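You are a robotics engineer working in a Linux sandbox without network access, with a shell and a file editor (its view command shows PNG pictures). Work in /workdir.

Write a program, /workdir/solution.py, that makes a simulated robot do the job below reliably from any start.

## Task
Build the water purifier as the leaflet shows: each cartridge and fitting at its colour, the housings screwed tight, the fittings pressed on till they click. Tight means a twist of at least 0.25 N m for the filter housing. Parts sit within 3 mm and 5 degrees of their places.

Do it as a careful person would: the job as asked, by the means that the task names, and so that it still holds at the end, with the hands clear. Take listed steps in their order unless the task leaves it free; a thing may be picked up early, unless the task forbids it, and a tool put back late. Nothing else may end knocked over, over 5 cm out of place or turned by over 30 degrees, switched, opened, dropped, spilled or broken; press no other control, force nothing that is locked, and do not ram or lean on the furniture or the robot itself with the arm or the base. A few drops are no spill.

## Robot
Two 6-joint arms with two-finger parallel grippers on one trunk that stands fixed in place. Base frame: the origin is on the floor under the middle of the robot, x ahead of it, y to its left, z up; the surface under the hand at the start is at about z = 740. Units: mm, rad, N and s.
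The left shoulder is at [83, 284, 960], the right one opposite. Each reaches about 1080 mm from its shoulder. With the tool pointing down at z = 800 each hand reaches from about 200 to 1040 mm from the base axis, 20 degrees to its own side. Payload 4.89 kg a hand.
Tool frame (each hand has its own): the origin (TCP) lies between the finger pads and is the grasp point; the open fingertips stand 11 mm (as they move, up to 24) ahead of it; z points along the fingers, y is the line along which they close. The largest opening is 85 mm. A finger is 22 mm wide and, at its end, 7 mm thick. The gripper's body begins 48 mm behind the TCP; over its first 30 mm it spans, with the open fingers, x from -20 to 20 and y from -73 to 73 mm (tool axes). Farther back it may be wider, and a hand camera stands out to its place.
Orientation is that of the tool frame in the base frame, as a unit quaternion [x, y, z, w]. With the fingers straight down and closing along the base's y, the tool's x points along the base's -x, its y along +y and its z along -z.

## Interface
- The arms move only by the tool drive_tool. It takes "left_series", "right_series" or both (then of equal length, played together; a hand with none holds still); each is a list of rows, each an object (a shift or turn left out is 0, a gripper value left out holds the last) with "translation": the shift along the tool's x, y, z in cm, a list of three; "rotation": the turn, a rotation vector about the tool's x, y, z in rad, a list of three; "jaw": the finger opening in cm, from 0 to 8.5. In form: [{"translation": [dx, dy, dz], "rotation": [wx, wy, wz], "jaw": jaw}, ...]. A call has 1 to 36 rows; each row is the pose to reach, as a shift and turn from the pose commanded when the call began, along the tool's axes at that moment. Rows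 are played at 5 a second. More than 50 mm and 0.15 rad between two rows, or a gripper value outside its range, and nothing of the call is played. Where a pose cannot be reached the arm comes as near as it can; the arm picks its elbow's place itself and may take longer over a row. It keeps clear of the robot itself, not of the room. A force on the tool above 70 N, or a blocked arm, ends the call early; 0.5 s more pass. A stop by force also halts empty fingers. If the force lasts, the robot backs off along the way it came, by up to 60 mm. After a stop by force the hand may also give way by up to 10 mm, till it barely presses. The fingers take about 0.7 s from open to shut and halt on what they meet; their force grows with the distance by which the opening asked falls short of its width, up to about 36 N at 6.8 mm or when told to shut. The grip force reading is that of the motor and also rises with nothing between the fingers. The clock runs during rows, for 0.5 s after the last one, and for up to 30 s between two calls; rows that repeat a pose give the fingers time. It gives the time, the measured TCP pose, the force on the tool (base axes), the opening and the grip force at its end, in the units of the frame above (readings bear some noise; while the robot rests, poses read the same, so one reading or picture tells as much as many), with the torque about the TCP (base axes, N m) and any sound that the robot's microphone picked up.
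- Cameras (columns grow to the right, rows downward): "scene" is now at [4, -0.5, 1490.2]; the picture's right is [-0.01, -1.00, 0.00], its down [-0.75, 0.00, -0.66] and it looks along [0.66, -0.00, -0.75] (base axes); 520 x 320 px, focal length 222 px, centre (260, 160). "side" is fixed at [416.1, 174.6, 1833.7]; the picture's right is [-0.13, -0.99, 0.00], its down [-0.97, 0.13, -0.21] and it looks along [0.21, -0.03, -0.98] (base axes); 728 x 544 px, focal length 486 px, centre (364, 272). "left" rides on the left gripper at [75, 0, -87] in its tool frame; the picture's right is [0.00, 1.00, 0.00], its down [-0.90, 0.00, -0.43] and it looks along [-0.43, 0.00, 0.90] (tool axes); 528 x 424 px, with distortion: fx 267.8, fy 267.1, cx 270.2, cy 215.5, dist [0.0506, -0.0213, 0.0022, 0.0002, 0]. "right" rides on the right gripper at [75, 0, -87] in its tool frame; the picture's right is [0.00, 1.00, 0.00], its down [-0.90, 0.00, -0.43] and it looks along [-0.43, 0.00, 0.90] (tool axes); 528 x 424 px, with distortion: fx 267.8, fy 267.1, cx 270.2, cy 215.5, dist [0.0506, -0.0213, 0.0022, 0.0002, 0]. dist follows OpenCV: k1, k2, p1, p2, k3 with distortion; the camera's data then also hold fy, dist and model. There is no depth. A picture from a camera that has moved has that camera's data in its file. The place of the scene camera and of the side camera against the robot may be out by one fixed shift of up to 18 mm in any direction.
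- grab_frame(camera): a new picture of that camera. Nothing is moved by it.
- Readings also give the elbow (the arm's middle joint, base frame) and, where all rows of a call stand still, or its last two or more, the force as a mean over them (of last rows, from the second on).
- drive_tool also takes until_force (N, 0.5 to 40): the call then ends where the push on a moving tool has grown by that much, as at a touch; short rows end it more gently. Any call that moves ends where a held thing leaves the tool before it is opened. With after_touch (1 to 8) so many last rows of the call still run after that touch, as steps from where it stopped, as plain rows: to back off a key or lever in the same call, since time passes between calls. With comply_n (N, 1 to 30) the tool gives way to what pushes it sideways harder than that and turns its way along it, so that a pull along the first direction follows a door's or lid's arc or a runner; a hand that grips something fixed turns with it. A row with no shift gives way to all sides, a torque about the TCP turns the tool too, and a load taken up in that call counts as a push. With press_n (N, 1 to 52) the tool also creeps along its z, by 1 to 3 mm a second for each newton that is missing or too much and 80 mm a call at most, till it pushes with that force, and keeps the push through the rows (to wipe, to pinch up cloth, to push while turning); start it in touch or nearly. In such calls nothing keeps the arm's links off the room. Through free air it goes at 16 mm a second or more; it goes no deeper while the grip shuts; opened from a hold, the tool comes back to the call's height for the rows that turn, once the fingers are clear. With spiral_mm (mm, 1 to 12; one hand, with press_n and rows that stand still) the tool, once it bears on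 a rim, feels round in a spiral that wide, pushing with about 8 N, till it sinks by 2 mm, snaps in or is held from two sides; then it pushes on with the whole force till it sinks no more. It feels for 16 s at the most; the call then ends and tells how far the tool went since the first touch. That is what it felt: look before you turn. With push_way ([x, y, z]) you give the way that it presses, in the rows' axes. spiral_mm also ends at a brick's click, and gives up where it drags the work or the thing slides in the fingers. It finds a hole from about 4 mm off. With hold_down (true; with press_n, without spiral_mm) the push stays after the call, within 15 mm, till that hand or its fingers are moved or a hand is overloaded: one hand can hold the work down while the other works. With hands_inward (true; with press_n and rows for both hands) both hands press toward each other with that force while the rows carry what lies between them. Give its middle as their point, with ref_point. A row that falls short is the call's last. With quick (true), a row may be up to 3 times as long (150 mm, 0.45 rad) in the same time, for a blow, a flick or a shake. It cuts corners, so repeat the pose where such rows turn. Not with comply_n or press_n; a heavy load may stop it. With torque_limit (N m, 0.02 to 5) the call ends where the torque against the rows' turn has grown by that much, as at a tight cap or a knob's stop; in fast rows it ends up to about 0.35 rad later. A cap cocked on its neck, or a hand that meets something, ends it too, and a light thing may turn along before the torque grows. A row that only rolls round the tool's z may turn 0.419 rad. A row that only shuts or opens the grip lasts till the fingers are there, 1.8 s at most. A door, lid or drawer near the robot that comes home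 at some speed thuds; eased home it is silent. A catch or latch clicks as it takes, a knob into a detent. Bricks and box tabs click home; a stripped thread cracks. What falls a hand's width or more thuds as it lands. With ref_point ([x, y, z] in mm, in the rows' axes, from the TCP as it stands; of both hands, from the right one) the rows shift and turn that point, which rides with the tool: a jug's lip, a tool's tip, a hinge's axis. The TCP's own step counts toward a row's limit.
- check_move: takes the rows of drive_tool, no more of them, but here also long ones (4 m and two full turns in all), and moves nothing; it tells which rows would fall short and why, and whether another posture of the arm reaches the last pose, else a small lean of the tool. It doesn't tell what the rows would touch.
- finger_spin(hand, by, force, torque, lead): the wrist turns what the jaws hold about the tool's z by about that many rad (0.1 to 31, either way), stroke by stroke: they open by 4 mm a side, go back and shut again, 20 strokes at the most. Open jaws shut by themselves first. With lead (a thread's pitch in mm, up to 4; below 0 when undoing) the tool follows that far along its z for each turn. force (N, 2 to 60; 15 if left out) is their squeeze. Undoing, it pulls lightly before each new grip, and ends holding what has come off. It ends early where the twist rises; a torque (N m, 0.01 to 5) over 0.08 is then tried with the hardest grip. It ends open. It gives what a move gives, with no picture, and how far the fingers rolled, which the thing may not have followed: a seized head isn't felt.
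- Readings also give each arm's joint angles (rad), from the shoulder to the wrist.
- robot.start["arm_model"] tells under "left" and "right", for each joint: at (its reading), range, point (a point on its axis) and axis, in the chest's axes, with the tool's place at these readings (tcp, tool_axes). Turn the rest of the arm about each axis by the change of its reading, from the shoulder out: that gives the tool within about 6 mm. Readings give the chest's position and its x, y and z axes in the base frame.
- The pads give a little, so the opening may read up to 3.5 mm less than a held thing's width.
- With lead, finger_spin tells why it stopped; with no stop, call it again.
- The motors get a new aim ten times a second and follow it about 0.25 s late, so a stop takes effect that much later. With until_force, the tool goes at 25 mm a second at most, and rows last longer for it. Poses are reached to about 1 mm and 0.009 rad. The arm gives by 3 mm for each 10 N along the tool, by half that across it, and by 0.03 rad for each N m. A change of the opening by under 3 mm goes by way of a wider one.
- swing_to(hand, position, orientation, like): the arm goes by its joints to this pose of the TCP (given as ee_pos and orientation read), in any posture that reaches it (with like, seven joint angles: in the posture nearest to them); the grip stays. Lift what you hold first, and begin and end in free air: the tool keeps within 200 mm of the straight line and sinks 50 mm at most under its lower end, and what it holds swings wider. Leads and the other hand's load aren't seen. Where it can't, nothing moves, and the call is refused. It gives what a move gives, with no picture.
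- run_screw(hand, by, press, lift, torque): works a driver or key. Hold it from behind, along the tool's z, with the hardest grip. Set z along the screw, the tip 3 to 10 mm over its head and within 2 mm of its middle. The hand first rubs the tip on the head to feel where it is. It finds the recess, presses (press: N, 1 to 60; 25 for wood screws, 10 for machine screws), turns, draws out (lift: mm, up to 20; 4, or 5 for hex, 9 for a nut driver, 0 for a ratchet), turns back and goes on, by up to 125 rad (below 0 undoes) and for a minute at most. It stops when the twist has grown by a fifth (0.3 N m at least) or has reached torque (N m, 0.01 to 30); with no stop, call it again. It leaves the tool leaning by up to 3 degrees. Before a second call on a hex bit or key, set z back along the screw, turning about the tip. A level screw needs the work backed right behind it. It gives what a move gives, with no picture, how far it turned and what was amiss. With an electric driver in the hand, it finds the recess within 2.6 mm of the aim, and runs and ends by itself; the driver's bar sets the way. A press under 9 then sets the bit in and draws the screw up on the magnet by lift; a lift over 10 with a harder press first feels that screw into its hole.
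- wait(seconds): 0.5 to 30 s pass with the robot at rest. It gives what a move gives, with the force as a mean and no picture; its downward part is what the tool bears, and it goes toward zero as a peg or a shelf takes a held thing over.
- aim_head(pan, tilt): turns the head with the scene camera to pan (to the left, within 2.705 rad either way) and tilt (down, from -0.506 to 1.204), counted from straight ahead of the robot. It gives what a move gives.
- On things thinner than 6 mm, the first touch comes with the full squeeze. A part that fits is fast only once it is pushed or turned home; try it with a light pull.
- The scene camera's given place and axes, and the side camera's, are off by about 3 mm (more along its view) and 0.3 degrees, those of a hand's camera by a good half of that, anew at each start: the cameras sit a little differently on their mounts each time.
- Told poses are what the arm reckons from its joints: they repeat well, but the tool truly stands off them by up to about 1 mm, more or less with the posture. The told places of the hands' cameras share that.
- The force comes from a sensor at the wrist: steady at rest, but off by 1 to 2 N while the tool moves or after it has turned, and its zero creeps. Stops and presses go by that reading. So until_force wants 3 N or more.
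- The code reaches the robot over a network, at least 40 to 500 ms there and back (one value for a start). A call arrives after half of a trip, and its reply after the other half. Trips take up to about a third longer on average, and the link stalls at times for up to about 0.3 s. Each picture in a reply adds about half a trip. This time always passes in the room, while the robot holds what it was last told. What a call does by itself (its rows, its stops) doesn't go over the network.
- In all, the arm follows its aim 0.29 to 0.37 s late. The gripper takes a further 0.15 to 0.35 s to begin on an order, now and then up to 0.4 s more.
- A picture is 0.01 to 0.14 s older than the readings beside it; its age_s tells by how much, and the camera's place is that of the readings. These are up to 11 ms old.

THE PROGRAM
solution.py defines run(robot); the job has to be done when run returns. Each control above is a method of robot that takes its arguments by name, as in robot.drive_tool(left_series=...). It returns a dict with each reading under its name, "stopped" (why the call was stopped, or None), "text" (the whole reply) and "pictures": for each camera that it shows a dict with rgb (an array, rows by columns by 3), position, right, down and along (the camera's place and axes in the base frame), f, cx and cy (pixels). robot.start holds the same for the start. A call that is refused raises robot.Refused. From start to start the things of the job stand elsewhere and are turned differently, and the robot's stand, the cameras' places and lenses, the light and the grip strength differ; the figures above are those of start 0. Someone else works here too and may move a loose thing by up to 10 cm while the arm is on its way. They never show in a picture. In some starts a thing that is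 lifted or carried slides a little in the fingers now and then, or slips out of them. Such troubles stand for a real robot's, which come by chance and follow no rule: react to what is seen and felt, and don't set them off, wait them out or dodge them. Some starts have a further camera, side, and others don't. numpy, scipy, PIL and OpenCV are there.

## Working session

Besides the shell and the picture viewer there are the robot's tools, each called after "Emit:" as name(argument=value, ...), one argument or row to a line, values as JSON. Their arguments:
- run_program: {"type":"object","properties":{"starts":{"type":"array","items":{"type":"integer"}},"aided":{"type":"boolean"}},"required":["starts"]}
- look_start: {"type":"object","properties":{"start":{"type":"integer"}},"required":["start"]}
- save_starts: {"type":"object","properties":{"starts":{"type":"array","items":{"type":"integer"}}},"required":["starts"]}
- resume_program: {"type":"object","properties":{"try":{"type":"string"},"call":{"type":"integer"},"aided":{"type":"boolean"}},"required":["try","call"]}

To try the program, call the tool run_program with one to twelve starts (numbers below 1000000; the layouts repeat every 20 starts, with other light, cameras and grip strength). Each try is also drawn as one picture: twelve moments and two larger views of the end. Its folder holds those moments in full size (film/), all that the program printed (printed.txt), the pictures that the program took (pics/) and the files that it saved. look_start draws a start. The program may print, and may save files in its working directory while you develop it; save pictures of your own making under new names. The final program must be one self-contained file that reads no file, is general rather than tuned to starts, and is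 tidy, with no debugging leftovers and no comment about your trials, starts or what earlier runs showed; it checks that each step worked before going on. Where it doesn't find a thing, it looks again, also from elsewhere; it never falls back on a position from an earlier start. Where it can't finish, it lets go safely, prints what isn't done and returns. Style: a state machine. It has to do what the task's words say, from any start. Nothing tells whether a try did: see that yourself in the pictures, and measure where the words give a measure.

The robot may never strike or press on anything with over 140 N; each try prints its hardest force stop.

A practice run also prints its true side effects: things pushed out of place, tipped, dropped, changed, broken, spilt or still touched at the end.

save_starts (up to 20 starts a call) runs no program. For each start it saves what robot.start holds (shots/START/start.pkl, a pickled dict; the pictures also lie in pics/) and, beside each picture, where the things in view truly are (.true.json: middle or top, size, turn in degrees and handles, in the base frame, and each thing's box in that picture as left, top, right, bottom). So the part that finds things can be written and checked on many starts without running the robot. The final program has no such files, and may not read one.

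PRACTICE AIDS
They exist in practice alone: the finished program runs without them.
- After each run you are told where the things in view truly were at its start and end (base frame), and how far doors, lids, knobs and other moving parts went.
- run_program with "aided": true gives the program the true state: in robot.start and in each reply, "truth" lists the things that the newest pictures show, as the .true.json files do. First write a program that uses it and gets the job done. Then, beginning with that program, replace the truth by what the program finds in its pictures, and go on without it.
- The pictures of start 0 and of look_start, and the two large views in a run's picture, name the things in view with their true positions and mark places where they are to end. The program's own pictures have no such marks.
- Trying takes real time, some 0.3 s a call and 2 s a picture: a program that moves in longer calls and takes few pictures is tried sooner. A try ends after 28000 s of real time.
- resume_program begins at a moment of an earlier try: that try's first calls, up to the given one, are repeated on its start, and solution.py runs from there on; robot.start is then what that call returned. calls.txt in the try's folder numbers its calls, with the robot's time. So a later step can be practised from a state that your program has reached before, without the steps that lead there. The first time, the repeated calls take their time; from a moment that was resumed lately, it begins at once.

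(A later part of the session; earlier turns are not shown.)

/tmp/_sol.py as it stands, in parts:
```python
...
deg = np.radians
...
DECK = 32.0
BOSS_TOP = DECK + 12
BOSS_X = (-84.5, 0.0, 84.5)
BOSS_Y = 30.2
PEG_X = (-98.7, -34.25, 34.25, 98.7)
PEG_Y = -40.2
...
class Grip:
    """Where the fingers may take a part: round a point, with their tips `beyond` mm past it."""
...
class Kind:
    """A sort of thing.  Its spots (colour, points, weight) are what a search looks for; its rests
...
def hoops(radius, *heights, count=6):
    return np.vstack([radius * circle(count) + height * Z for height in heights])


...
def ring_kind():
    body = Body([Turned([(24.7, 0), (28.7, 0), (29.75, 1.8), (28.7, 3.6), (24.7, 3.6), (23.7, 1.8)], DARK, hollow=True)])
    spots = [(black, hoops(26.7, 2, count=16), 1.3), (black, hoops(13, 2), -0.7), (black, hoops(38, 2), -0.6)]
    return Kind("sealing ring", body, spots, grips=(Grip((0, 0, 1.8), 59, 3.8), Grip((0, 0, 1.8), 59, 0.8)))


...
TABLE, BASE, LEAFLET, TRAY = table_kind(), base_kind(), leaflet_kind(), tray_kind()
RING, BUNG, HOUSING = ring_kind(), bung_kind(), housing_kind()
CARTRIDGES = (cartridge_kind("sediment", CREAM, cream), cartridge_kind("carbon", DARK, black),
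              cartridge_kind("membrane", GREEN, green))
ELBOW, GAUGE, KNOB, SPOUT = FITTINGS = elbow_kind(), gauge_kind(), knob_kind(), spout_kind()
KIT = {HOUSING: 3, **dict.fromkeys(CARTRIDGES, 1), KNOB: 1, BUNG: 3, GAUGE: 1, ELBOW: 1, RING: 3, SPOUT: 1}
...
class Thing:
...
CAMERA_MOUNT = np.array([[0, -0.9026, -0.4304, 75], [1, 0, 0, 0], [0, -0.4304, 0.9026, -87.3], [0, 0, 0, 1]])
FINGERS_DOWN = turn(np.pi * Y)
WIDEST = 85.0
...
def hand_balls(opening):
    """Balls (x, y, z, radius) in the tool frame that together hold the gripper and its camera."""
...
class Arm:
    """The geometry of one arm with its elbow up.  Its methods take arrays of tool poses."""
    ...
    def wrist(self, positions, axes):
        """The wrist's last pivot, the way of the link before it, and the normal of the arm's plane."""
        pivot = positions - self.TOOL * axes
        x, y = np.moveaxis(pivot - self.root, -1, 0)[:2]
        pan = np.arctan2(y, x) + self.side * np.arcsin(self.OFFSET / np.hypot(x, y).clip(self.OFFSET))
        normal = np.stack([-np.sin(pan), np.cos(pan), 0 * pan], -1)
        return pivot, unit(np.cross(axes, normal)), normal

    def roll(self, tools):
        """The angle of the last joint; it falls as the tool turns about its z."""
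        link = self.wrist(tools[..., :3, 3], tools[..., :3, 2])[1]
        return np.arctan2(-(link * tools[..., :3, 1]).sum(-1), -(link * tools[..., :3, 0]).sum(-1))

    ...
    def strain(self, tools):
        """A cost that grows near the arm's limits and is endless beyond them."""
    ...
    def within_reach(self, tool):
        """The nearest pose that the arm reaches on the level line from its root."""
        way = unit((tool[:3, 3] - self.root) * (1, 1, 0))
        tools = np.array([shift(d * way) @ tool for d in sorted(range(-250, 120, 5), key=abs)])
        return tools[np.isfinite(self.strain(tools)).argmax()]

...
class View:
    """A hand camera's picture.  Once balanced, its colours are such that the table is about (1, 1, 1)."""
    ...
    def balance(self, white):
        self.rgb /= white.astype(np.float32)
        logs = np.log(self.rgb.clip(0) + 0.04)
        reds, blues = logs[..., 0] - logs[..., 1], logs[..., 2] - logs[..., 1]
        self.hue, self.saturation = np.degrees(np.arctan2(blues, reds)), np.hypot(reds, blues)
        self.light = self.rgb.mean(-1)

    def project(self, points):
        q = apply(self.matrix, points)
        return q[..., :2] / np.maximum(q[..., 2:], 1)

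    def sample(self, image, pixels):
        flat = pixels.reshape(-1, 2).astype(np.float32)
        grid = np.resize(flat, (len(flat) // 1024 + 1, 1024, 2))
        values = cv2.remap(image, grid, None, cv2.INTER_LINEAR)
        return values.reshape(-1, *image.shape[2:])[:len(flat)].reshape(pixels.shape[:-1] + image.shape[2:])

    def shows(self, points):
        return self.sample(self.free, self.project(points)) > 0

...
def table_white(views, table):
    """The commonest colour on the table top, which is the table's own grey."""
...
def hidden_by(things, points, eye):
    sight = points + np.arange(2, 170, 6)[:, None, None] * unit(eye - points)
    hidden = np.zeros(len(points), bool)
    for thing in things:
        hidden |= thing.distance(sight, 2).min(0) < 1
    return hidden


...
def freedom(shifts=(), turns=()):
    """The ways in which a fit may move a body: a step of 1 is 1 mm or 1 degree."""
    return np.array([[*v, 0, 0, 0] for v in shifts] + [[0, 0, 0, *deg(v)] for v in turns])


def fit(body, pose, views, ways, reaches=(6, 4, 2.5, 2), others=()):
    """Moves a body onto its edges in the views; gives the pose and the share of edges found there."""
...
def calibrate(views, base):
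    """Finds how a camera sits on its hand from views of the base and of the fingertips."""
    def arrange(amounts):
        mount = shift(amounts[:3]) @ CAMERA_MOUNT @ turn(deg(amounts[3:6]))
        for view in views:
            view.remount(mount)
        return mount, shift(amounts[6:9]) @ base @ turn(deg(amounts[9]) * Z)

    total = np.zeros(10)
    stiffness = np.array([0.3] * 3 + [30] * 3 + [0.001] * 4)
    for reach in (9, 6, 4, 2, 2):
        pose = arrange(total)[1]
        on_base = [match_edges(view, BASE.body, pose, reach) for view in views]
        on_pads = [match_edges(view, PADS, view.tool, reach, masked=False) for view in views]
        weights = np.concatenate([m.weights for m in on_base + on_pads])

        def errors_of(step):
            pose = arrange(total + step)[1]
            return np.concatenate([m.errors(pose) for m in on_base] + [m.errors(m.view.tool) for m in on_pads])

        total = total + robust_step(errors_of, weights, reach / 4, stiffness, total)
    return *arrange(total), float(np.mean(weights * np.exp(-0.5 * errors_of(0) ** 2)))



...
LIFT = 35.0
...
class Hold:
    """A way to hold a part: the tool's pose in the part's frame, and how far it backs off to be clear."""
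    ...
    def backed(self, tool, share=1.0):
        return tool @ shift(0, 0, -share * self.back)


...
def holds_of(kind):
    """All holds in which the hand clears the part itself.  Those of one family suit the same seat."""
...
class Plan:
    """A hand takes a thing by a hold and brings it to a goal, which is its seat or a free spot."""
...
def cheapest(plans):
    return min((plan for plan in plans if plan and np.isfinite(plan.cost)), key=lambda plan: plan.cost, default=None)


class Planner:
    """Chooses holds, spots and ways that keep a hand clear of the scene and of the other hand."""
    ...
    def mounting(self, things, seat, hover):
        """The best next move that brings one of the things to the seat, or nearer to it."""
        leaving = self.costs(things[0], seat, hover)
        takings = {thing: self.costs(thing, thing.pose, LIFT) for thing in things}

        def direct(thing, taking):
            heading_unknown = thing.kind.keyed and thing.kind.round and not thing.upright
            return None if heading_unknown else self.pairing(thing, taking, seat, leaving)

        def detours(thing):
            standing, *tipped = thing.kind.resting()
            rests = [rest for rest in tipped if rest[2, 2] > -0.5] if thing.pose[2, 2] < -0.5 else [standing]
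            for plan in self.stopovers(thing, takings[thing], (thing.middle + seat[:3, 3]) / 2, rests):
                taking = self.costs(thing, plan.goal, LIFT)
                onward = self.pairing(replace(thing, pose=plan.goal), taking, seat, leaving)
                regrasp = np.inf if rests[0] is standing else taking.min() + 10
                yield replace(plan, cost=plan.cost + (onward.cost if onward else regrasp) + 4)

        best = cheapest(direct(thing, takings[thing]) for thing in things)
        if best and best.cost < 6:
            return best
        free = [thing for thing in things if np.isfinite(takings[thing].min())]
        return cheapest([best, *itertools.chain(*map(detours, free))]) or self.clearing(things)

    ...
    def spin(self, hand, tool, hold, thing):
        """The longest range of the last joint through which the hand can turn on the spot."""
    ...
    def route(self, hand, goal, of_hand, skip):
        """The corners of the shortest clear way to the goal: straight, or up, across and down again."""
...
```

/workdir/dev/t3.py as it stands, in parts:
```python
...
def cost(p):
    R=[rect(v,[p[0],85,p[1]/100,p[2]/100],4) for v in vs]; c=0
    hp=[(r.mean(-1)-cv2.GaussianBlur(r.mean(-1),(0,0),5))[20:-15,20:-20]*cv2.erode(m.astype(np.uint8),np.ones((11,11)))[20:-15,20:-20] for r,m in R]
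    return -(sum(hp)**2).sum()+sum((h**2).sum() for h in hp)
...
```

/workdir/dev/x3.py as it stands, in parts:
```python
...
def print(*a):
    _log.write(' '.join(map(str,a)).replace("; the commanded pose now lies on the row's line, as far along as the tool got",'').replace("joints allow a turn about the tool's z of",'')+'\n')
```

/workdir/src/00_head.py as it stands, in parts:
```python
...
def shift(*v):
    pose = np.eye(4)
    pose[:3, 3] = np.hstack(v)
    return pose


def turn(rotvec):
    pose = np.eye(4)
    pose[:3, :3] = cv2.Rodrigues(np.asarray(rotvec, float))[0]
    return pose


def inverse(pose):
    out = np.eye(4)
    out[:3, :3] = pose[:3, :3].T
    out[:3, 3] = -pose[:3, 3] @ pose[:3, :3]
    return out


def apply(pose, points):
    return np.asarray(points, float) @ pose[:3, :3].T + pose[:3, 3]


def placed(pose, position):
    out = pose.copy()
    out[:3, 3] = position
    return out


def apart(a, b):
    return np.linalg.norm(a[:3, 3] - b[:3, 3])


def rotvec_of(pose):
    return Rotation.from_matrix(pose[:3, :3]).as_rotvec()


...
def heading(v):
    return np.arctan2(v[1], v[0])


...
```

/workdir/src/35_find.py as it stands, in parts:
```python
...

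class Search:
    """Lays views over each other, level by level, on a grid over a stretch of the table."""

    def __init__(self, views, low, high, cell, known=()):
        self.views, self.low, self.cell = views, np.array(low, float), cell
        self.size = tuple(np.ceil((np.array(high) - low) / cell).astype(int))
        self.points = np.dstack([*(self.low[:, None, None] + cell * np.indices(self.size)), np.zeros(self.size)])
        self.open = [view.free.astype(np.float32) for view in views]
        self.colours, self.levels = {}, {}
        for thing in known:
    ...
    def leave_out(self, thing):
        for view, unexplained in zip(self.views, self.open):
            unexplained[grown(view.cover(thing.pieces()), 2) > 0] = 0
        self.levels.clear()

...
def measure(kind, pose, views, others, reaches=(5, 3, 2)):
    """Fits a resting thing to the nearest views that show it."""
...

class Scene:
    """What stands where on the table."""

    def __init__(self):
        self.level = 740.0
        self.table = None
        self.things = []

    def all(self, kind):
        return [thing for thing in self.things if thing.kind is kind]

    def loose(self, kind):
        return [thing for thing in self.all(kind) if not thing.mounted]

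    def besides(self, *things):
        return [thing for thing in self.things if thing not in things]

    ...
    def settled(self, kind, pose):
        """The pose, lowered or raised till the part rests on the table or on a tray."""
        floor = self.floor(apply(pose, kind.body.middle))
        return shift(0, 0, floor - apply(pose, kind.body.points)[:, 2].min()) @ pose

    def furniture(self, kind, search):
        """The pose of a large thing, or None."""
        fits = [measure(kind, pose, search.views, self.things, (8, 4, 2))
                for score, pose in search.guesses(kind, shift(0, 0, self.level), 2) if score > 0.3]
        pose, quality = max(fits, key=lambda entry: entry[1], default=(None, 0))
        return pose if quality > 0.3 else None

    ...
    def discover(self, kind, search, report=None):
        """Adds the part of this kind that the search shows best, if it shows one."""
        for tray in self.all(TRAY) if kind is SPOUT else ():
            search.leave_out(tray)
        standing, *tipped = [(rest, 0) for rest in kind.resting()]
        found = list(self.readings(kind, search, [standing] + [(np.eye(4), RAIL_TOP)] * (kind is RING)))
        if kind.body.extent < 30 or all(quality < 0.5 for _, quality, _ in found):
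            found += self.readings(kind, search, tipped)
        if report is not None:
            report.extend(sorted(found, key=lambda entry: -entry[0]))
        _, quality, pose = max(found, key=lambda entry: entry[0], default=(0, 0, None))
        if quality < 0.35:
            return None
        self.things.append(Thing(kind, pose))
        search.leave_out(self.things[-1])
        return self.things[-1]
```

```bash
cd /workdir && cat > dev/ed.py <<'E'
def sub(f,a,b,c=1):
    import glob
    f=glob.glob(f'/workdir/src/{f}*.py')[0] if '/' not in f else f
    s=open(f).read(); assert a in s,(f,a); open(f,'w').write(s.replace(a,b,c))
E
cat >> src/35_find.py <<'E'

    def confirm(self, thing, views):
        """Measures a loose part anew; tells whether it is still there."""
        kind, others = thing.kind, self.besides(thing)
        pose, quality = measure(kind, thing.pose, views, others, (9, 6, 3, 2))
        if len(views) > 1:
            pose, quality = freer(kind.body, pose, quality, views, all_ways(kind, pose), others)
        if quality > PRESENT:
            thing.pose = with_heading(kind, pose, views)
        return quality > PRESENT

    def seek(self, kind, views, around, reach):
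        known = [thing for thing in self.things if thing.kind is not TRAY]
        return self.discover(kind, Search(views, around[:2] - reach, around[:2] + reach, 3, known))

    def review(self, view, target):
        """Follows up the loose parts near the target that the view shows plainly."""
        for thing in self.besides(target):
            if thing.kind in KIT and not thing.mounted and apart(thing.pose, target.pose) < 220:
                points = apply(thing.pose, thing.kind.body.points[::5])
                plain = (view.shows(points) & ~hidden_by(self.besides(thing), points, view.eye)).mean() > 0.85
                if plain and measure(thing.kind, thing.pose, [view], self.besides(thing))[1] < 0.25:
                    self.things.remove(thing)
                    if not self.seek(thing.kind, [view], thing.middle, 130):
                        self.things.append(thing)

    @property
    def base(self):
        return self.all(BASE)[0]

    def move_base(self, pose):
        move = pose @ inverse(self.base.pose)
        for thing in self.things:
            if thing.mounted or thing.kind is BASE:
                thing.pose = move @ thing.pose

    def confirm_base(self, views):
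        """Measures the base anew, with all that is mounted on it; tells whether it is still there."""
        pose, quality = measure(BASE, self.base.pose, views, self.besides(self.base), (9, 5, 3, 2))
        if quality > PRESENT:
            self.move_base(pose)
        return quality > PRESENT
E
cd dev; python - <<'E'
from ed import sub
sub('35','''class Scene:''','''def all_ways(kind, pose):
    return freedom([X, Y, Z], pose[:3, :3].T[:2 if kind.round else 3])


def freer(body, pose, quality, views, ways, others):
    """Tries a fit with more freedom, and keeps it only where it is clearly better."""
    other_pose, other_quality = fit(body, pose, views, ways, (9, 6, 4, 2.5, 2), others)
    return (other_pose, other_quality) if other_quality > quality + 0.15 else (pose, quality)


def with_heading(kind, pose, views):
    """A standing gauge's heading shows only in its red needle, which rests at -135 degrees."""
    views = [view for view in views if view.shows(apply(pose, hoops(12, kind.body.height))).all()]
    if kind is not GAUGE or pose[2, 2] < 0.95 or not views:
        return pose
    view = min(views, key=lambda view: np.linalg.norm(view.eye - pose[:3, 3]))
    centred = fit(kind.body, pose, [view], freedom([X, Y]), (3, 2))[0]
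    dial = apply(centred, [hoops(radius, kind.body.height, count=360) for radius in range(4, 12)])
    redness = view.sample(view.rgb, view.project(dial)).mean(0) @ (1, -1, -1)
    needle = sum(np.roll(redness, k) for k in range(-6, 7)).argmax()
    return pose @ turn(deg(needle + 135) * Z)


class Scene:''')
sub('35','''
class Search:''','''
PRESENT = 0.35


class Search:''')
sub('35','''if quality < 0.35:
            return None
        self.things.append(Thing(kind, pose))''','''if quality < PRESENT:
            return None
        self.things.append(Thing(kind, with_heading(kind, pose, search.views)))''')
sub('15','grips=(Grip((0, 0, 1.8), 59, 3.8), Grip((0, 0, 1.8), 59, 0.8)))','grips=(Grip((0, 0, 1.8), 59, 3.3),))')
sub('50','best.cost < 6','best.cost < 9')
sub('30','[0.001] * 4)','[0.001, 0.001, 10, 0.001])')
E
cd ..; cat > src/40_hand.py <<'E'


# ------------------------------------------------------------------ moving a hand

HOMES = {"left": (430, 330, 1100), "right": (450, -450, 1100)}
MOST_ROWS = 36
STEP, TWIST, FAST_ROLL = 46.0, 0.14, 0.38


class Trouble(Exception):
    """Something did not go as planned."""


class Hand:
    """One arm with its gripper and its camera."""

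    def __init__(self, robot, name):
        self.robot, self.name, self.reply = robot, name, robot.start
        self.arm = Arm(np.add(robot.start["chest position"], robot.start["arm_model"][name]["point"][0]))
        self.home = placed(FINGERS_DOWN, HOMES[name])
        self.mount, self.white = CAMERA_MOUNT, None

    def reading(self, key):
        return np.array(self.reply[f"{self.name}_{key}"])

    @property
    def tool(self):
        return placed(turn(Rotation.from_quat(self.reading("orientation")).as_rotvec()), self.reading("ee_pos"))

    @property
    def opening(self):
        return float(self.reading("width").clip(0, WIDEST))

    @property
    def parked(self):
        return apart(self.tool, self.home) < 10

    def distance_when_parked(self, points):
        """The distance of points from an upright post that holds the parked hand and its wrist."""
        offsets = points - self.home[:3, 3] - (-30, 0, 90)
        return np.sqrt(offsets[..., 0] ** 2 + offsets[..., 1] ** 2 + np.minimum(offsets[..., 2], 0) ** 2) - 130

    def heard(self, *sounds):
        lines = [line for line in self.reply["text"].splitlines() if line.startswith("heard")]
        return any(sound in line for line in lines for sound in sounds)

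    def look(self):
        picture = self.robot.grab_frame(camera=self.name)["pictures"][self.name]
        view = View(picture, self.tool, self.opening, self.mount)
        if self.white is not None:
            view.balance(self.white)
        return view

    def rows(self, tools):
        moves = inverse(self.tool) @ np.array(tools)
        return [{"translation": (move[:3, 3] / 10).tolist(), "rotation": rotvec_of(move).tolist()} for move in moves]

    def play(self, rows, opening=None, **options):
        """Plays the rows of one call; tells whether it was stopped."""
        if opening is not None:
            rows = [{**row, "jaw": float(np.clip(opening, 0, WIDEST)) / 10} for row in rows]
        self.reply = self.robot.drive_tool(**{f"{self.name}_series": rows}, **options)
        return bool(self.reply["stopped"])

    def follow(self, tools, opening=None, **options):
        """Goes through any number of poses, turning by under half a turn a call; tells whether it was stopped."""
        while tools:
            rows = self.rows(tools[:MOST_ROWS])
            rows = list(itertools.takewhile(lambda row: np.linalg.norm(row["rotation"]) < 2.95, rows))
            if self.play(rows, opening, **options):
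                return True
            tools = tools[len(rows):]
        return False

    def travel(self, corners, opening=None, step=STEP):
        """Goes from corner to corner through free air, pausing for a row at each."""
        tools = []
        for start, end in zip([self.tool, *corners], corners):
            tools += self.arm.line(start, end, step, TWIST) + [end]
        if self.follow(tools, opening):
            raise Trouble(self.reply["stopped"])
        if apart(self.tool, corners[-1]) > 4 or np.linalg.norm(rotvec_of(inverse(self.tool) @ corners[-1])) > 0.05:
            raise Trouble("the arm fell short of its aim")

    def feel(self, start, end, force):
        """Goes slowly from the start to the end, or till it touches; tells whether it touched."""
        tools = [start] + self.arm.line(start, end, max(2.5, apart(start, end) / 30), TWIST)
        return self.follow(self.arm.line(self.tool, start, 4, TWIST / 2) + tools, until_force=force)

    def press(self, force, **options):
        """Pushes straight down on the spot."""
        self.play([{"translation": [0, 0, 0]}] * 6, press_n=force, push_way=(-self.tool[2, :3]).tolist(), **options)

    def grip(self, opening):
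        self.play([{}], opening)

    def twist(self, angle, step=FAST_ROLL, lead=0.0, **options):
        """Turns the tool about its z, along a thread of the given lead; tells whether it was stopped."""
        angles = np.linspace(0, angle, int(abs(angle) / step) + 2)[1:MOST_ROWS + 1].tolist()
        rows = [{"translation": [0, 0, lead * a / (2 * np.pi) / 10], "rotation": [0, 0, a]} for a in angles]
        return self.play(rows, **options)


def travel_together(hands, goals):
    """Brings both hands straight to poses with the fingers down."""
    lines = [hand.arm.line(hand.tool, goal, STEP, TWIST) for hand, goal in zip(hands, goals)]
    count = max(map(len, lines)) + 1
    series = {f"{hand.name}_series": hand.rows(line + line[-1:] * (count - len(line)))
              for hand, line in zip(hands, lines)}
    reply = hands[0].robot.drive_tool(**series)
    for hand in hands:
        hand.reply = reply
E
cat > src/70_job.py <<'E'


# ------------------------------------------------------------------ the job

SURVEY_LEVEL = 1100.0
STATIONS = (((450, 380), (720, -160)), ((740, 380), (450, -150)), ((720, 140), (450, -450)), ((450, 110), (740, -450)))
WORK_AREA = ((260, -850), (1150, 850))
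THREAD_RISE, THREAD_LEAD = 8.3, 2.9
SQUEEZE = 10.0
TRIES = 12


@dataclass(eq=False)
class Step:
    """A part, its seat in the base's frame, and how far it slides down over or into what bears it."""
    kind: Kind
    seat: np.ndarray
    entry: float

    @property
    def hover(self):
        return self.entry + 12


def leaflet_steps():
    steps = [Step(RING, shift(x, BOSS_Y, DECK), 14) for x in BOSS_X]
    steps += [Step(kind, shift(x, BOSS_Y, BOSS_TOP), 15) for kind, x in zip(CARTRIDGES, BOSS_X)]
    steps += [Step(BUNG, shift(x, BOSS_Y, BOSS_TOP + 80), 10) for x in BOSS_X]
    steps += [Step(HOUSING, shift(x, BOSS_Y, DECK + 3 + THREAD_RISE), 101) for x in BOSS_X]
    pegs = dict(zip(FITTINGS, PEG_X))
    return steps + [Step(kind, shift(pegs[kind], PEG_Y, DECK), 14) for kind in (KNOB, GAUGE, SPOUT, ELBOW)]


State = enum.Enum("State", "SURVEY CHOOSE FIND AIM GRASP CARRY ALIGN SET_DOWN INSERT SCREW VERIFY RECOVER FINISH")


class Job:
    """The state machine.  Each state is the method of its name and gives the next state."""

    def __init__(self, robot):
        self.robot = robot
        self.hands = [Hand(robot, name) for name in HOMES]
        self.scene = Scene()
        self.planner = Planner(self.scene, self.hands)
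        self.steps = leaflet_steps()
        self.hand = self.hands[0]
        self.plan = self.held = self.goal = None
        self.tries = 0

    def run(self):
        state = State.SURVEY
        while state:
            try:
                state = getattr(self, state.name.lower())()
            except (Trouble, self.robot.Refused) as trouble:
                print(f"{state.name.lower()}: {trouble}")
                state = None if state is State.FINISH else State.RECOVER

    # ---- means

    @property
    def step(self):
        return self.steps[0]

    @property
    def seat(self):
        return self.scene.base.pose @ self.step.seat

    def out_of_tries(self):
        self.tries += 1
        return self.tries > TRIES

    def holding(self):
        return self.held is not None and abs(self.hand.opening - self.plan.hold.width) < 5

    def outline(self, opening):
        """The balls that hold the working hand, at its present and at a new opening, and its load."""
        balls = [hand_balls(width) for width in {self.hand.opening, opening} if width is not None]
        if self.held is not None:
            balls.append(np.insert(apply(self.held, self.plan.thing.kind.body.points[::3]), 3, 0, axis=1))
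        return np.vstack(balls)

    def go(self, goal, opening=None):
        load = self.plan.thing if self.held is not None else None
        corners = self.planner.route(self.hand, goal, self.outline(opening), load)
        if corners is None:
            raise Trouble("no clear way")
        self.hand.travel(corners, opening)

    def work_with(self, chosen):
        """Parks every hand but the chosen one."""
        for self.hand in sorted(self.hands, key=lambda hand: hand is not self.hand):
            if self.hand is not chosen and not self.hand.parked:
                self.go(self.hand.home)
        self.hand = chosen or self.hand

    def look(self):
        if self.held is not None:
            self.plan.thing.pose = self.hand.tool @ self.held
        return self.hand.look()

    def look_down_on(self, point):
        """Views of a place on the table from two sides."""
        if self.held is None:
            self.work_with(min(self.hands, key=lambda hand: np.linalg.norm(hand.arm.root - point) + 150 * hand.parked))
        views = []
        for offset in ((10, 70), (-70, -70)):
            x, y = np.clip(point[:2] + offset, (380, -800), (1000, 380))
            self.go(self.hand.arm.within_reach(placed(FINGERS_DOWN, (x, y, 1050))))
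            views.append(self.look())
        return views

    def tour(self, offset):
        """Views of the whole table, by hand."""
        views = {hand: [] for hand in self.hands}
        for places in STATIONS:
            travel_together(self.hands, [placed(FINGERS_DOWN, (*place, SURVEY_LEVEL) + offset) for place in places])
            for hand in self.hands:
                views[hand].append(hand.look())
        return views

    def let_go(self):
        """Opens the fingers and draws them back from the part."""
        self.plan.thing.pose, self.held = self.hand.tool @ self.held, None
        self.hand.grip(self.plan.hold.opening)
        self.hand.travel([self.plan.hold.backed(self.hand.tool)], step=15)

    # ---- states

    def survey(self):
        """Looks over the table, finds the large things, trues the cameras on the base and finds the parts."""
        if self.out_of_tries():
            return State.FINISH
        by_hand = self.tour((self.tries - 1) % 4 * np.array([-25.0, -30, 15]))
        views, scene = sum(by_hand.values(), []), self.scene
        for hand, own in by_hand.items():
            hand.white = table_white(own, scene.level)
            for view in own:
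                view.balance(hand.white)
        if not scene.furnish(Search(views, *WORK_AREA, 5)):
            return State.SURVEY
        for hand, own in by_hand.items():
            hand.mount = calibrate(own, scene.base.pose)[0]
        scene.confirm_base(views)
        scene.stock(views)
        self.tries = 0
        return State.CHOOSE

    def choose(self):
        """Plans the next move for the leaflet's first open step."""
        if not self.steps or self.out_of_tries():
            return State.FINISH
        things = self.scene.loose(self.step.kind)
        self.plan = self.planner.mounting(things, self.seat, self.step.hover) if things else None
        return State.AIM if self.plan else State.FIND

    def find(self):
        """Looks for a part round where it was last, then over the whole table."""
        if self.plan:
            thing = self.plan.thing
            views = self.look_down_on(thing.middle)
            self.scene.things.remove(thing)
            if self.scene.seek(thing.kind, views, thing.middle, 220):
                return State.CHOOSE
        self.work_with(None)
        self.scene.stock(sum(self.tour(self.tries % 4 * np.array([-25.0, -30, 15])).values(), []))
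        return State.CHOOSE

    def aim(self):
        """Looks at the part from above and from just before it."""
        plan, thing = self.plan, self.plan.thing
        self.work_with(plan.hand)
        planned, before = thing.pose, plan.hold.backed(plan.grasp)
        above = shift(0, 0, max(self.scene.level + 180 - before[2, 3], 40)) @ before
        self.go(self.hand.arm.within_reach(above))
        self.hand.grip(WIDEST)
        views = [self.look()]
        self.scene.review(views[0], thing)
        if not self.scene.confirm(thing, views):
            return State.FIND
        if apart(thing.pose, planned) > 8:
            return State.CHOOSE
        self.go(plan.hold.backed(plan.grasp), plan.hold.opening)
        return State.GRASP if self.scene.confirm(thing, views + [self.look()]) else State.FIND

    def grasp(self):
        plan, hand, grasp = self.plan, self.hand, self.plan.grasp
        if hand.feel(plan.hold.backed(grasp), grasp, 6) and apart(hand.tool, grasp) > 2.5:
            raise Trouble("the fingers met something")
        hand.grip(plan.hold.width - SQUEEZE)
        self.held = inverse(plan.hold.pose)
        if not self.holding():
            self.let_go()
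            return State.FIND
        hand.travel([shift(0, 0, LIFT) @ hand.tool], step=12)
        self.goal = inverse(self.scene.base.pose) @ plan.goal
        return State.CARRY

    @property
    def target(self):
        """The tool's pose with the held part at its goal."""
        return (self.scene.base.pose @ self.goal if self.plan.mounts else self.plan.goal) @ inverse(self.held)

    def carry(self):
        """Brings the part over its goal, higher than all that is mounted, and checks the base."""
        if not self.plan.mounts:
            return State.ALIGN
        top = max(thing.top for thing in self.scene.things if thing.mounted or thing.kind is BASE)
        rise = max(top + 20 - self.seat[2, 3], self.step.hover)
        self.go(self.hand.arm.within_reach(shift(0, 0, rise) @ self.target))
        if not self.scene.confirm_base([self.look()]):
            raise Trouble("the base is not where it was")
        return State.ALIGN

    def align(self):
        """Hovers close over the goal; measures the base and how the part sits in the fingers."""
        thing = self.plan.thing
        self.go(shift(0, 0, self.step.hover if self.plan.mounts else 25) @ self.target)
        view = self.look()
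        if self.plan.mounts:
            self.scene.confirm_base([view])
        x, y, z = view.tool[:3, :3].T
        pose, quality = fit(thing.kind.body, thing.pose, [view], freedom([x]))
        pose, quality = freer(thing.kind.body, pose, quality, [view], freedom([x, z], [y]), ())
        if quality > PRESENT:
            self.held = inverse(view.tool) @ pose
        return State.INSERT if self.plan.mounts else State.SET_DOWN

    def lower(self):
        """Lowers the part till it bears; gives how far it still is above its goal."""
        target = self.target
        self.hand.feel(shift(0, 0, self.hand.tool[2, 3] - target[2, 3]) @ target, shift(0, 0, -5) @ target, 6)
        return self.hand.tool[2, 3] - target[2, 3]

    def set_down(self):
        self.lower()
        self.let_go()
        return State.CHOOSE

    def insert(self):
        hand, kind = self.hand, self.step.kind
        short = self.lower()
        clicked = hand.heard("snap", "click")
        if short > 4 and not clicked:
            hand.press(12, spiral_mm=4)
            short, clicked = hand.tool[2, 3] - self.target[2, 3], hand.heard("snap", "click")
        if kind in FITTINGS and not clicked:
            hand.press(20)
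            clicked = hand.heard("snap", "click")
        if not (clicked if kind in FITTINGS else short <= 4):
            raise Trouble(f"the {kind.name} did not go home")
        if kind is HOUSING:
            return State.SCREW
        self.let_go()
        return State.VERIFY

    def screw(self):
        hand, hold, thing = self.hand, self.plan.hold, self.plan.thing
        low, high = self.planner.spin(hand, hand.tool, hold, thing)
        hand.grip(hold.width - 5)
        for _ in range(8):
            if hand.twist(hand.arm.roll(hand.tool) - low, lead=THREAD_LEAD, torque_limit=0.35):
                break
            hand.grip(hold.opening)
            hand.twist(hand.arm.roll(hand.tool) - high)
            hand.grip(hold.width - 5)
        for _ in range(3):
            hand.twist(0.04)
        self.let_go()
        return State.VERIFY

    def verify(self):
        thing, view = self.plan.thing, self.look()
        thing.pose, thing.mounted = self.seat @ shift(0, 0, -THREAD_RISE * (thing.kind is HOUSING)), True
        self.scene.confirm_base([view])
        pose, quality = fit(thing.kind.body, thing.pose, [view], freedom([Z]), others=self.scene.besides(thing))
        print(f"{thing.kind.name} mounted")
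        self.steps.pop(0)
        self.tries = 0
        return State.CHOOSE

    def recover(self):
        if self.out_of_tries():
            return State.FINISH
        if self.holding():
            self.hand.travel([shift(0, 0, 30) @ self.hand.tool], step=10)
            return State.CARRY
        if self.held is not None:
            self.plan.thing.pose = self.scene.settled(self.plan.thing.kind, self.hand.tool @ self.held)
            self.held = None
        self.hand.travel([self.hand.tool @ shift(0, 0, -40)], step=10)
        return State.FIND

    def finish(self):
        for step in self.steps:
            print(f"not done: {step.kind.name}")
        if self.held is not None:
            self.let_go()
        self.work_with(None)


def run(robot):
    Job(robot).run()
E
cd dev; python - <<'E'
from ed import sub
sub('35','''    def readings(self''','''    def furnish(self, search):
        """Finds the table, the base, the leaflet and the trays; tells whether all were found."""
        self.things.clear()
        self.table = self.furniture(TABLE, search)
        for kind in (BASE, LEAFLET, TRAY, TRAY):
            pose = self.furniture(kind, search)
            if pose is not None:
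                self.things.append(Thing(kind, pose))
                search.leave_out(self.things[-1])
        return self.table is not None and len(self.things) == 4

    def stock(self, views):
        """Finds all loose parts afresh."""
        self.things = [thing for thing in self.things if thing.mounted or thing.kind not in KIT]
        search = Search(views, *WORK_AREA, 3, [thing for thing in self.things if thing.kind is not TRAY])
        for kind, count in KIT.items():
            for _ in range(count - len(self.all(kind))):
                self.discover(kind, search)

    def readings(self''')
sub('35','PRESENT = 0.35\n','WORK_AREA = ((260, -850), (1150, 850))\nPRESENT = 0.35\n')
sub('70','WORK_AREA = ((260, -850), (1150, 850))\n','')
E
cat > p1.py <<'E'
from lib import *
KINDS={k.name:k for k in [TABLE,BASE,LEAFLET,TRAY,*KIT]}
class FakeRobot:
    class Refused(Exception): pass
    def __init__(s,st): s.start=pickle.load(open(f'/workdir/shots/{st%20}/start.pkl','rb'))
def settool(h,T):
    h.reply=dict(h.reply); h.reply[h.name+'_ee_pos']=T[:3,3]; h.reply[h.name+'_orientation']=Rotation.from_matrix(T[:3,:3]).as_quat()
def mk(s):
    j=Job(FakeRobot(s)); L=pickle.load(open(f'/workdir/dev/scene{s}.pkl','rb')); j.scene.table=L[0][1]; j.scene.things=[Thing(KINDS[n],p) for n,p in L[1:]]
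    for h in j.hands: settool(h,h.home)
    return j
lean=lambda T:np.degrees(np.arccos(np.clip(-T[2,2],-1,1)))
def one(s):
    j=mk(s); o=[]; t0=time.time(); n=0
    while j.steps and n<30:
        n+=1; t1=time.time()
        p=j.planner.mounting(j.scene.loose(j.step.kind),j.seat,j.step.hover)
        nm=j.step.kind.name.split()[-1][:2]
        if p is None: o.append(nm+' FAIL'); j.steps.pop(0); continue
        a,b=lean(p.grasp),lean(p.goal@p.hold.pose)
        o.append(f"{p.thing.kind.name.split()[-1][:2]}{p.hand.name[0].upper()}{p.cost:.0f}"+(f"({a:.0f},{b:.0f})" if a+b>1 else '')+('' if p.mounts else f'>{p.goal[:2,3].round()}')+(f'[{time.time()-t1:.0f}s]' if time.time()-t1>2 else ''))
        p.thing.pose=p.goal
        for h in j.hands: settool(h,p.hold.backed(p.goal@p.hold.pose) if h is p.hand else h.home)
        if p.mounts:
            p.thing.mounted=True; j.steps.pop(0)
            if p.thing.kind is HOUSING:
                p.thing.pose=p.goal@shift(0,0,-8.3); lo,hi=j.planner.spin(p.hand,p.thing.pose@p.hold.pose,p.hold,p.thing)
                if hi-lo<5.7: o.append(f'spin{hi-lo:.1f}')
    print(s,f'{time.time()-t0:.0f}s',' '.join(o),flush=True)
if __name__=='__main__':
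    print({k.name:len(holds_of(k)) for k in KIT})
    from multiprocessing import Pool
    cv2.setNumThreads(1)
    Pool(2).map(one,[int(a) for a in sys.argv[1:]] or range(21,41),1)
E
OMP_NUM_THREADS=1 python p1.py
```

```text
{'filter housing': 360, 'sediment cartridge': 408, 'carbon cartridge': 408, 'membrane cartridge': 408, 'tap knob': 504, 'top bung': 504, 'pressure gauge': 504, 'inlet elbow': 84, 'sealing ring': 504, 'spout': 91}
21 3s riL4 riL4 riL4 caR0 caR0 caR0 buR4 buL4 buL7 hoL0 hoL0 hoL0 kn FAIL gaL1 spR0 elR2(10,10)
22 4s riR4 riR3 riR4 caR0 caR0 caR3(10,10) buR4 buR4 buR10(10,10)>[628. -68.] buR4 hoR0 hoR3(10,10) hoL6(30,30) spin1.8 knR3 gaR0 spR0 elR2
23 3s riR4 riR4 riR4 caR0 caR0 caR0 buR4 buL5 buR8 hoR0 hoR1 hoL4(20,20) spin2.3 knL0 gaL0 spR0 elR3
24 3s riL4 riL4 riL4 caR0 caR0 caR0 buR4 buL4 buL5 hoL0 hoL0 hoL0 knR0 gaR1 spR0 elL3
26 3s riR4 riR3 riR4 caR0 caR0 caR0 buR4 buL4 buL12>[748. -20.] buR4 hoL0 hoL0 hoL4(20,20) spin2.0 knR1 gaR2 spR0 elR2
25 6s riR4 riL4 riL4 caR0 caR0 caR0 buR4 buL4 buL4 hoL0 hoL0 hoL0 knR1 gaR10(20,45)>[ 892. -440.][3s] gaR0 spR0 elR2
27 4s riR4 riR4 riL4 caR0 caR0 caR0 buL4 buL6 buR16(45,45)>[ 460. -164.] buR4 hoR0 hoL0 hoL0 knR2(10,10) gaR1 spR1 elR4
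28 3s riR4 riR3 riR4 caR0 caR0 caR2(10,10) buR4 buL5 buL8>[748. -56.] buR4 hoR0 hoL2(10,10) hoL5(30,30) spin1.5 knR2 gaR1 spR0 elR2
29 2s riR4 riR4 riL4 caR1 caR0 caR0 buL4 buL4 buL5 hoL0 hoL0 hoL0 knL2(10,10) gaR2 spR1 elR2
30 2s riR4 riR4 riR4 caR0 caR0 caR0 buL5 buL4 buL6 hoR1 hoL1 hoL0 knL0 gaR1 spR1 elR2
32 4s riL4 riR4 riL8>[652. -80.] riR4 caR0 caR0 caR0 buR4 buR4 buL9>[628.   4.] buR4 hoL1 hoL2(10,10) hoR3(10,10) knR0 gaR1 spR0 elR3
31 6s riL4 riL4 riL4 caR0 caR0 caR0 buL4 buL10(10,10)>[832. 364.][2s] buL4 buL13(10,10)>[832. 364.] buL4 hoL0 hoL0 hoL0 knL1 gaL1 spR1 elL2
33 3s riR4 riR3 riL4 caR0 caR0 caR0 buR4 buL4 buL5 hoR0 hoR0 hoL0 knL0 gaR1 spR1 elR3(10,10)
35 3s riL4 riL4 riL4 caR0 caR0 caR0 buR4 buR4 buL6 hoL0 hoL0 hoL0 knR1 gaR0 spR0 elL6(30,30)
34 4s riL4 riL4 riL4 caR0 caR0 caR0 buL8 buL8 buR17(45,45)>[412. 124.] buR4 hoL0 hoL0 hoL0 knL0 gaL0 spL0 elL2(10,10)
36 3s riL4 riL4 riL4 caR0 caR0 caR0 buL4 buL4 buL4 hoL0 hoL0 hoL0 knL0 gaL1 spR0 elR2
37 3s riR4 riR4 riL4 caR0 caR0 caR0 buR4 buR4 buR7 hoR0 hoR0 hoR0 knR0 gaR0 spR0 elR2(10,10)
38 3s riL4 riL4 riL4 caR0 caR0 caR0 buL4 buL5 buR16(30,60)>[ 556. -116.] buR4 hoL0 hoL0 hoL0 knR4 gaR1 spR1 elR3
40 2s riL4 riL4 riL4 caR1 caR0 caR0 buR4 buL4 buL4 hoL0 hoL0 hoL0 knL0 gaR3 spR0 elR2
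39 8s riL4 riR4 riL8>[688.  16.] riR4 caR2(10,10) caR1 caR0 hoL1>[796. 472.][3s] bu FAIL buR5 buR4 hoL2(10,10) hoL4(20,20) spin2.3 hoR4(20,20) knR0 gaR0 spR0 elR2(10,10)
```

```bash
cd /workdir && ls runs/007_start0/pics; head -5 runs/007_start0/calls.txt | cut -c1-200; grep -n grab runs/007_start0/calls.txt | head -3; cat runs/007_start0/pics/$(ls runs/007_start0/pics | grep json | tail -1) | head -c 600; df -h /workdir | tail -1; du -sh runs/007_start0; cd dev; python - <<'E'
from ed import sub
sub('15','''with their tips `beyond` mm past it."""''','''with their tips `beyond` mm past it.
    The less sure a grip is, the higher is its cost."""''')
sub('15','tuple(range(0, 360, 15))\n','tuple(range(0, 360, 15))\n    cost: float = 0.0\n')
sub('15','''    return Kind("top bung", body, spots, (90 * Y, 180 * Y), (Grip((0, 0, 15.3), 23.5, 3.5),))''','''    grips = tuple(Grip((0, 0, z), 23.5, 3.5, cost=cost) for z, cost in ((15.5, 0), (17.7, 2.5), (10.8, 2.5)))
    return Kind("top bung", body, spots, (90 * Y, 180 * Y), grips)''')
sub('15','Grip((0, 0, 20), 27.5, 6)','Grip((0, 0, 17), 27.5, 4)')
sub('15','Grip((0, 0, 23), 34, 6)','Grip((0, 0, 19.5), 34, 4)')
sub('15','(Grip((-7, 0, 23), 32.4, 8, (90, 270)), Grip((0, 0, 23), 18.5, 8, (0, 180)))','(Grip((-7, 0, 19), 32.4, 4, (90, 270)), Grip((0, 0, 19), 18.5, 4, (0, 180)))')
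sub('50','    back: float\n    family: int\n','    back: float\n    cost: float\n    family: int\n')
sub('50','Hold(grip.width, pose, back, 360 * family + angle * kind.keyed)','Hold(grip.width, pose, back, grip.cost, 360 * family + angle * kind.keyed)')
sub('50','''for hand in self.hands]) + lean / 12
''','''for hand in self.hands])
        costs += lean / 12 + [hold.cost for hold in holds]
''')
E
OMP_NUM_THREADS=1 python p1.py 21 22 31 39 32 26
```

```text
000_left.json
000_left.png
000_right.json
000_right.png
000_scene.json
000_scene.png
000_side.json
000_side.png
012_right.json
012_right.png
026_right.json
026_right.png
039_right.json
039_right.png
052_right.json
052_right.png
064_right.json
064_right.png
077_right.json
077_right.png
090_right.json
090_right.png
102_right.json
102_right.png
1 1.4 s drive_tool
2 3.6 s drive_tool
3 5.2 s drive_tool
4 6.6 s drive_tool
5 8.7 s drive_tool
10:10 14.7 s grab_frame
20:20 33.3 s grab_frame
30:30 49.6 s grab_frame
{"position": [558.0, 90.1, 954.4], "right": [0.1015, 0.9948, -0.0047], "down": [0.8962, -0.0894, 0.4345], "along": [0.4319, -0.0483, -0.9007], "f": 267.8, "cx": 270.2, "cy": 215.5, "fy": 267.1, "dist": [0.0506, -0.0213, 0.0022, 0.0002, 0], "model": "radial", "age_s": 0.121}/dev/vda        252G  2.0G   80G   3% /
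16M	runs/007_start0
{'filter housing': 360, 'sediment cartridge': 408, 'carbon cartridge': 408, 'membrane cartridge': 408, 'tap knob': 504, 'top bung': 1512, 'pressure gauge': 504, 'inlet elbow': 84, 'sealing ring': 504, 'spout': 91}
21 4s riL4 riL4 riL4 caR0 caR0 caR0 buR4 buL4 buL7 hoL0 hoL0 hoL0 knL20(60,35)>[508.  90.] knL7(40,45) gaL1 spR0 elR2(10,10)
22 7s riR4 riR3 riR4 caR0 caR0 caR3(10,10) buR4 buR4 buR10(10,10)>[628. -68.][3s] buR4 hoR0 hoR3(10,10) hoL6(30,30) spin1.8 knR3 gaR0 spR0 elR2
31 15s riL4 riL4 riL4 caR0 caR0 caR0 buL4 buL10(10,10)>[832. 364.][8s] buL4 buL12(10,10)[4s] hoL0 hoL0 hoL0 knL1 gaL1 spR1 elL2
39 16s riL4 riR4 riL8>[688.  16.] riR4 caR2(10,10) caR1 caR0 buR10(10,10)[10s] buR4 buL11(10,10)>[ 604. -152.][3s] buR4 hoL2(10,10) hoL4(20,20) spin2.3 hoR4(20,20) knR0 gaR0 spR0 elR2(10,10)
32 8s riL4 riR4 riL8>[652. -80.] riR4 caR0 caR0 caR0 buR4 buR4 buL9>[628.   4.][4s] buR4 hoL1 hoL2(10,10) hoR3(10,10) knR0 gaR1 spR0 elR3
26 5s riR4 riR3 riR4 caR0 caR0 caR0 buR4 buL4 buL11(10,10)[3s] hoL0 hoL0 hoL4(20,20) spin2.0 knR1 gaR2 spR0 elR2
```

```bash
cd /workdir/dev; python - <<'E'
from ed import sub
sub('15','((15.5, 0), (17.7, 2.5), (10.8, 2.5))','((15.5, 0), (17.7, 1.2), (10.8, 1.2))')
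sub('70','SET_DOWN INSERT SCREW','SET_DOWN INSERT REGRIP SCREW')
sub('70','''        if kind is HOUSING:
            return State.SCREW
        self.let_go()
        return State.VERIFY
''','''        if kind is HOUSING and hand.tool[2, 2] < -0.9995:
            return State.SCREW
        self.let_go()
        return State.REGRIP if kind is HOUSING else State.VERIFY

    def regrip(self):
        """Takes the housing on its thread from straight above, with the hand that can turn it best."""
        thing = self.plan.thing
        thing.pose, thing.mounted = self.seat, True
        self.plan = self.planner.screwing(thing)
        self.work_with(self.plan.hand)
        self.hand.grip(self.plan.hold.opening)
        self.go(self.hand.arm.within_reach(self.plan.hold.backed(self.plan.grasp)))
        self.scene.confirm_base([self.look()])
        self.hand.feel(self.plan.hold.backed(self.plan.grasp, 0.7), self.plan.grasp, 6)
        self.held = inverse(self.plan.hold.pose)
        return State.SCREW
''')
sub('50','''    def route(self''','''    def screwing(self, thing):
        """A plan that takes a housing from straight above."""
        plans = []
        for hand, hold in itertools.product(self.hands, holds_of(thing.kind)):
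            tools = np.array([hold.backed(thing.pose @ hold.pose, share) for share in (0, 0.7)])
            if hold.pose[2, 2] < -0.999 and hand.arm.roll(tools[0]) > 0:
                room = self.room(hand, tools, hand_balls(hold.opening), thing, ROOMY).min()
                cost = hand.arm.strain(tools).max() + 0.5 * hand.parked - 0.1 * hand.arm.roll(tools[0])
                plans.append(Plan(cost if room > TIGHT else np.inf, hand, thing, hold, thing.pose))
        return cheapest(plans)

    def route(self''')
sub('70','''    def outline(self, opening):
        """The balls that hold the working hand, at its present and at a new opening, and its load."""
        balls = [hand_balls(width) for width in {self.hand.opening, opening} if width is not None]
        if self.held is not None:
            balls.append(np.insert(apply(self.held, self.plan.thing.kind.body.points[::3]), 3, 0, axis=1))
        return np.vstack(balls)

    def go(self, goal, opening=None):
        load = self.plan.thing if self.held is not None else None
        corners = self.planner.route(self.hand, goal, self.outline(opening), load)
        if corners is None:
            raise Trouble("no clear way")
        self.hand.travel(corners, opening)
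''','''    def go(self, goal):
        balls, load = hand_balls(self.hand.opening), None
        if self.held is not None:
            load = self.plan.thing
            balls = np.vstack([balls, np.insert(apply(self.held, load.kind.body.points[::3]), 3, 0, axis=1)])
        corners = self.planner.route(self.hand, goal, balls, load)
        if corners is None:
            raise Trouble("no clear way")
        self.hand.travel(corners)
''')
sub('70','''        self.hand.grip(WIDEST)
''','''        self.hand.grip(plan.hold.opening)
''')
sub('70','self.go(plan.hold.backed(plan.grasp), plan.hold.opening)','self.go(plan.hold.backed(plan.grasp))')
sub('40','''    def play(self, rows, opening=None, **options):
        """Plays the rows of one call; tells whether it was stopped."""
        if opening is not None:
            rows = [{**row, "jaw": float(np.clip(opening, 0, WIDEST)) / 10} for row in rows]
''','''    def play(self, rows, **options):
        """Plays the rows of one call; tells whether it was stopped."""
''')
sub('40','def follow(self, tools, opening=None, **options)','def follow(self, tools, **options)')
sub('40','self.play(rows, opening, **options)','self.play(rows, **options)')
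sub('40','corners, opening=None, step=STEP','corners, step=STEP')
sub('40','self.follow(tools, opening)','self.follow(tools)')
sub('40','''        self.play([{}], opening)
''','''        if abs(opening - self.opening) > 2:
            self.play([{"jaw": float(np.clip(opening, 0, WIDEST)) / 10}])
''')
sub('40','''        tools = [start] + self.arm.line(start, end, max(2.5, apart(start, end) / 30), TWIST)''','''        tools = self.arm.line(start, end, max(2.5, apart(start, end) / 30), TWIST)''')
E
cat > harness.py <<'E'


# ================= development harness =================
import pickle, time, os, traceback
np.set_printoptions(precision=1, suppress=True, linewidth=200)
_log = open('log.txt', 'w', buffering=1)
_print = print
def log(*a): _log.write(' '.join(map(str, a)) + '\n')
def print(*a):
    log('PRINT', *a)
KINDS = {k.name: k for k in [TABLE, BASE, LEAFLET, TRAY, *KIT]}
def tilt_of(P): return np.degrees(np.arccos(np.clip(P[2, 2], -1, 1)))
def snapshot(j):
    th = j.scene.things
    return dict(table=j.scene.table, things=[(t.kind.name, t.pose.copy(), t.mounted) for t in th], left=len(j.steps), hand=j.hand.name,
                cams={h.name: (h.mount, h.white) for h in j.hands}, held=j.held, tools={h.name: (h.tool, h.opening) for h in j.hands},
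                target=th.index(j.plan.thing) if j.plan and j.plan.thing in th else None, state=getattr(j, '_state', None))
class Rec:
    def __init__(s, robot):
        s.r = robot; s.start = dict(robot.start); s.Refused = robot.Refused; s.n = 0; s.job = None; s.known = []; s.truth = []; s.t = 0
        s.f = open('rec.pkl', 'wb')
    def __getattr__(s, name):
        def call(**k):
            o = getattr(s.r, name)(**k); s.n += 1; j = s.job; s.t = o.get('t', s.t)
            s.truth = o.get('truth') or []
            rec = dict(n=s.n, name=name, args=k, reply={a: b for a, b in o.items() if a != 'pictures'})
            if name == 'grab_frame':
                rec['snap'] = snapshot(j); log(f'  {s.n} pic {k["camera"]}')
            else:
                h = j.hand.name; opts = {a: b for a, b in k.items() if 'series' not in a and a != 'push_way'}
                rows = k.get(h + '_series') or []
                heard = [l for l in o['text'].split('\n') if not l.startswith(('left', 'right', 'chest', 'head pan', 't:', 'stopped in'))]
                if h + '_ee_pos' in o:
                    log(f"  {s.n} t{s.t:.0f} {h[0]} {name if name != 'drive_tool' else len(rows)}{' jaw%.0f' % (rows[-1]['jaw'] * 10) if rows and 'jaw' in rows[-1] else ''} {opts or ''} p{np.array(o[h+'_ee_pos'])} r{o[h+'_joint angles'][6]:.2f} F{np.array(o[h+'_ft_force'])} Tz{o[h+'_wrist_torque'][2]} w{o[h+'_width']} g{o[h+'_finger_force']:.0f}",
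                        ('STOP ' + o['stopped'].replace('stopped in ', '')[:90]) if o['stopped'] else '', '|'.join(heard)[:200])
            pickle.dump(rec, s.f); s.f.flush()
            return o
        return call
    def true(s, thing):
        c = [t for t in s.truth if t['name'].endswith(thing.kind.name)]
        if not c: return ''
        t = min(c, key=lambda t: np.linalg.norm(t['centre'] - thing.middle))
        return f"ERR{thing.middle - t['centre']} tilt {tilt_of(thing.pose):.0f}/{t['tilt']}" + (f" yaw {np.degrees(heading(thing.pose[:, 0])):.1f}/{t['yaw']}" if thing.kind.keyed or thing.kind is BASE else '')
_fit = fit
def fit(body, pose, views, ways, *a, **k):
    P, q = _fit(body, pose, views, ways, *a, **k)
    if not any(f.name in ('readings', 'furniture') for f in traceback.extract_stack(limit=5)):
        nm = [n for n, kd in KINDS.items() if kd.body is body]
        rev = any(f.name == 'review' for f in traceback.extract_stack(limit=5))
        if not rev or q < 0.4:
            log(f"      {'review' if rev else 'fit'} {nm[0] if nm else '?'} v{len(views)} w{len(ways)} d{apply(P, body.middle) - apply(pose, body.middle)} r{np.degrees(rotvec_of(P @ inverse(pose)))} q{q:.2f}")
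    return P, q
def run(robot):
    R = Rec(robot)
    if RESUME:
        sn = pickle.load(open(RESUME, 'rb')); R.start.setdefault('arm_model', sn['arm_model']); R.n = sn['n']
        if 'left_ee_pos' not in R.start: R.start.update(robot.wait(seconds=0.5)); R.n += 1
    j = R.job = Job(R); t0 = time.time()
    def wrap_state(name):
        f = getattr(j, name)
        def g():
            j._state = name; c0 = time.process_time()
            if name == 'choose':
                pickle.dump({**snapshot(j), 'n': R.n, 'arm_model': R.start['arm_model']}, open(f'snap{R.n}.pkl', 'wb'))
            log(f"{name.upper()} [{j.steps[0].kind.name if j.steps else '-'}] call {R.n}")
            try: out = f()
            except (Trouble, robot.Refused): raise
            except Exception: log(traceback.format_exc()); raise
            p = j.plan
            if name == 'survey':
                for t in j.scene.things: log('    ', t.kind.name, t.middle, R.true(t))
                for h in j.hands: log('    mount', h.mount[:3, 3] - CAMERA_MOUNT[:3, 3], np.degrees(rotvec_of(inverse(CAMERA_MOUNT) @ h.mount)) * 10)
            elif name == 'choose' and p and j.steps:
                log(f"    plan {p.hand.name} {p.thing.kind.name} at {p.thing.middle} cost {p.cost:.1f} w{p.hold.width} lean {180 - tilt_of(p.grasp):.0f}/{180 - tilt_of(p.goal @ p.hold.pose):.0f} {'mount' if p.mounts else 'DETOUR'} {p.goal[:3, 3]} cpu {time.process_time() - c0:.1f}")
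            elif p and R.truth:
                if j.held is not None: p.thing.pose = j.hand.tool @ j.held
                log('    =>', R.true(p.thing), '| base', R.true(j.scene.base) if name in ('carry', 'align', 'verify', 'screw') else '')
            return out
        setattr(j, name, g)
    for st in State: wrap_state(st.name.lower())
    if RESUME:
        j.scene.table = sn['table']; j.scene.things = [Thing(KINDS[n], p, m) for n, p, m in sn['things']]; del j.steps[:len(j.steps) - sn['left']]
        for h in j.hands: h.mount, h.white = sn['cams'][h.name]
        j.hand = [h for h in j.hands if h.name == sn['hand']][0]
        j.survey = lambda: State.CHOOSE
    if ONLY: j.steps = [s for i, s in enumerate(j.steps) if i + 16 - len(j.steps) in ONLY]
    j.run()
    log(f'END t={R.t} real={time.time() - t0:.0f} left={[s.kind.name for s in j.steps]}')
    _print(f'END t={R.t} left={[s.kind.name for s in j.steps]}')
E
cat > ../mk.sh <<'E'
#!/bin/bash
# mk.sh [final] | mk.sh dev RESUME ONLY
cd /workdir
cat src/[0-9]*.py > solution.py
if [ "$1" != final ]; then echo -e "\nRESUME = ${2:-None}\nONLY = ${3:-None}" >> solution.py; cat dev/harness.py >> solution.py; [ -n "$4" ] && cat $4 >> solution.py; fi
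python -m pyflakes solution.py 2>/dev/null | head; wc -l solution.py
E
chmod +x ../mk.sh; ../mk.sh dev
```

```text
1797 solution.py
```

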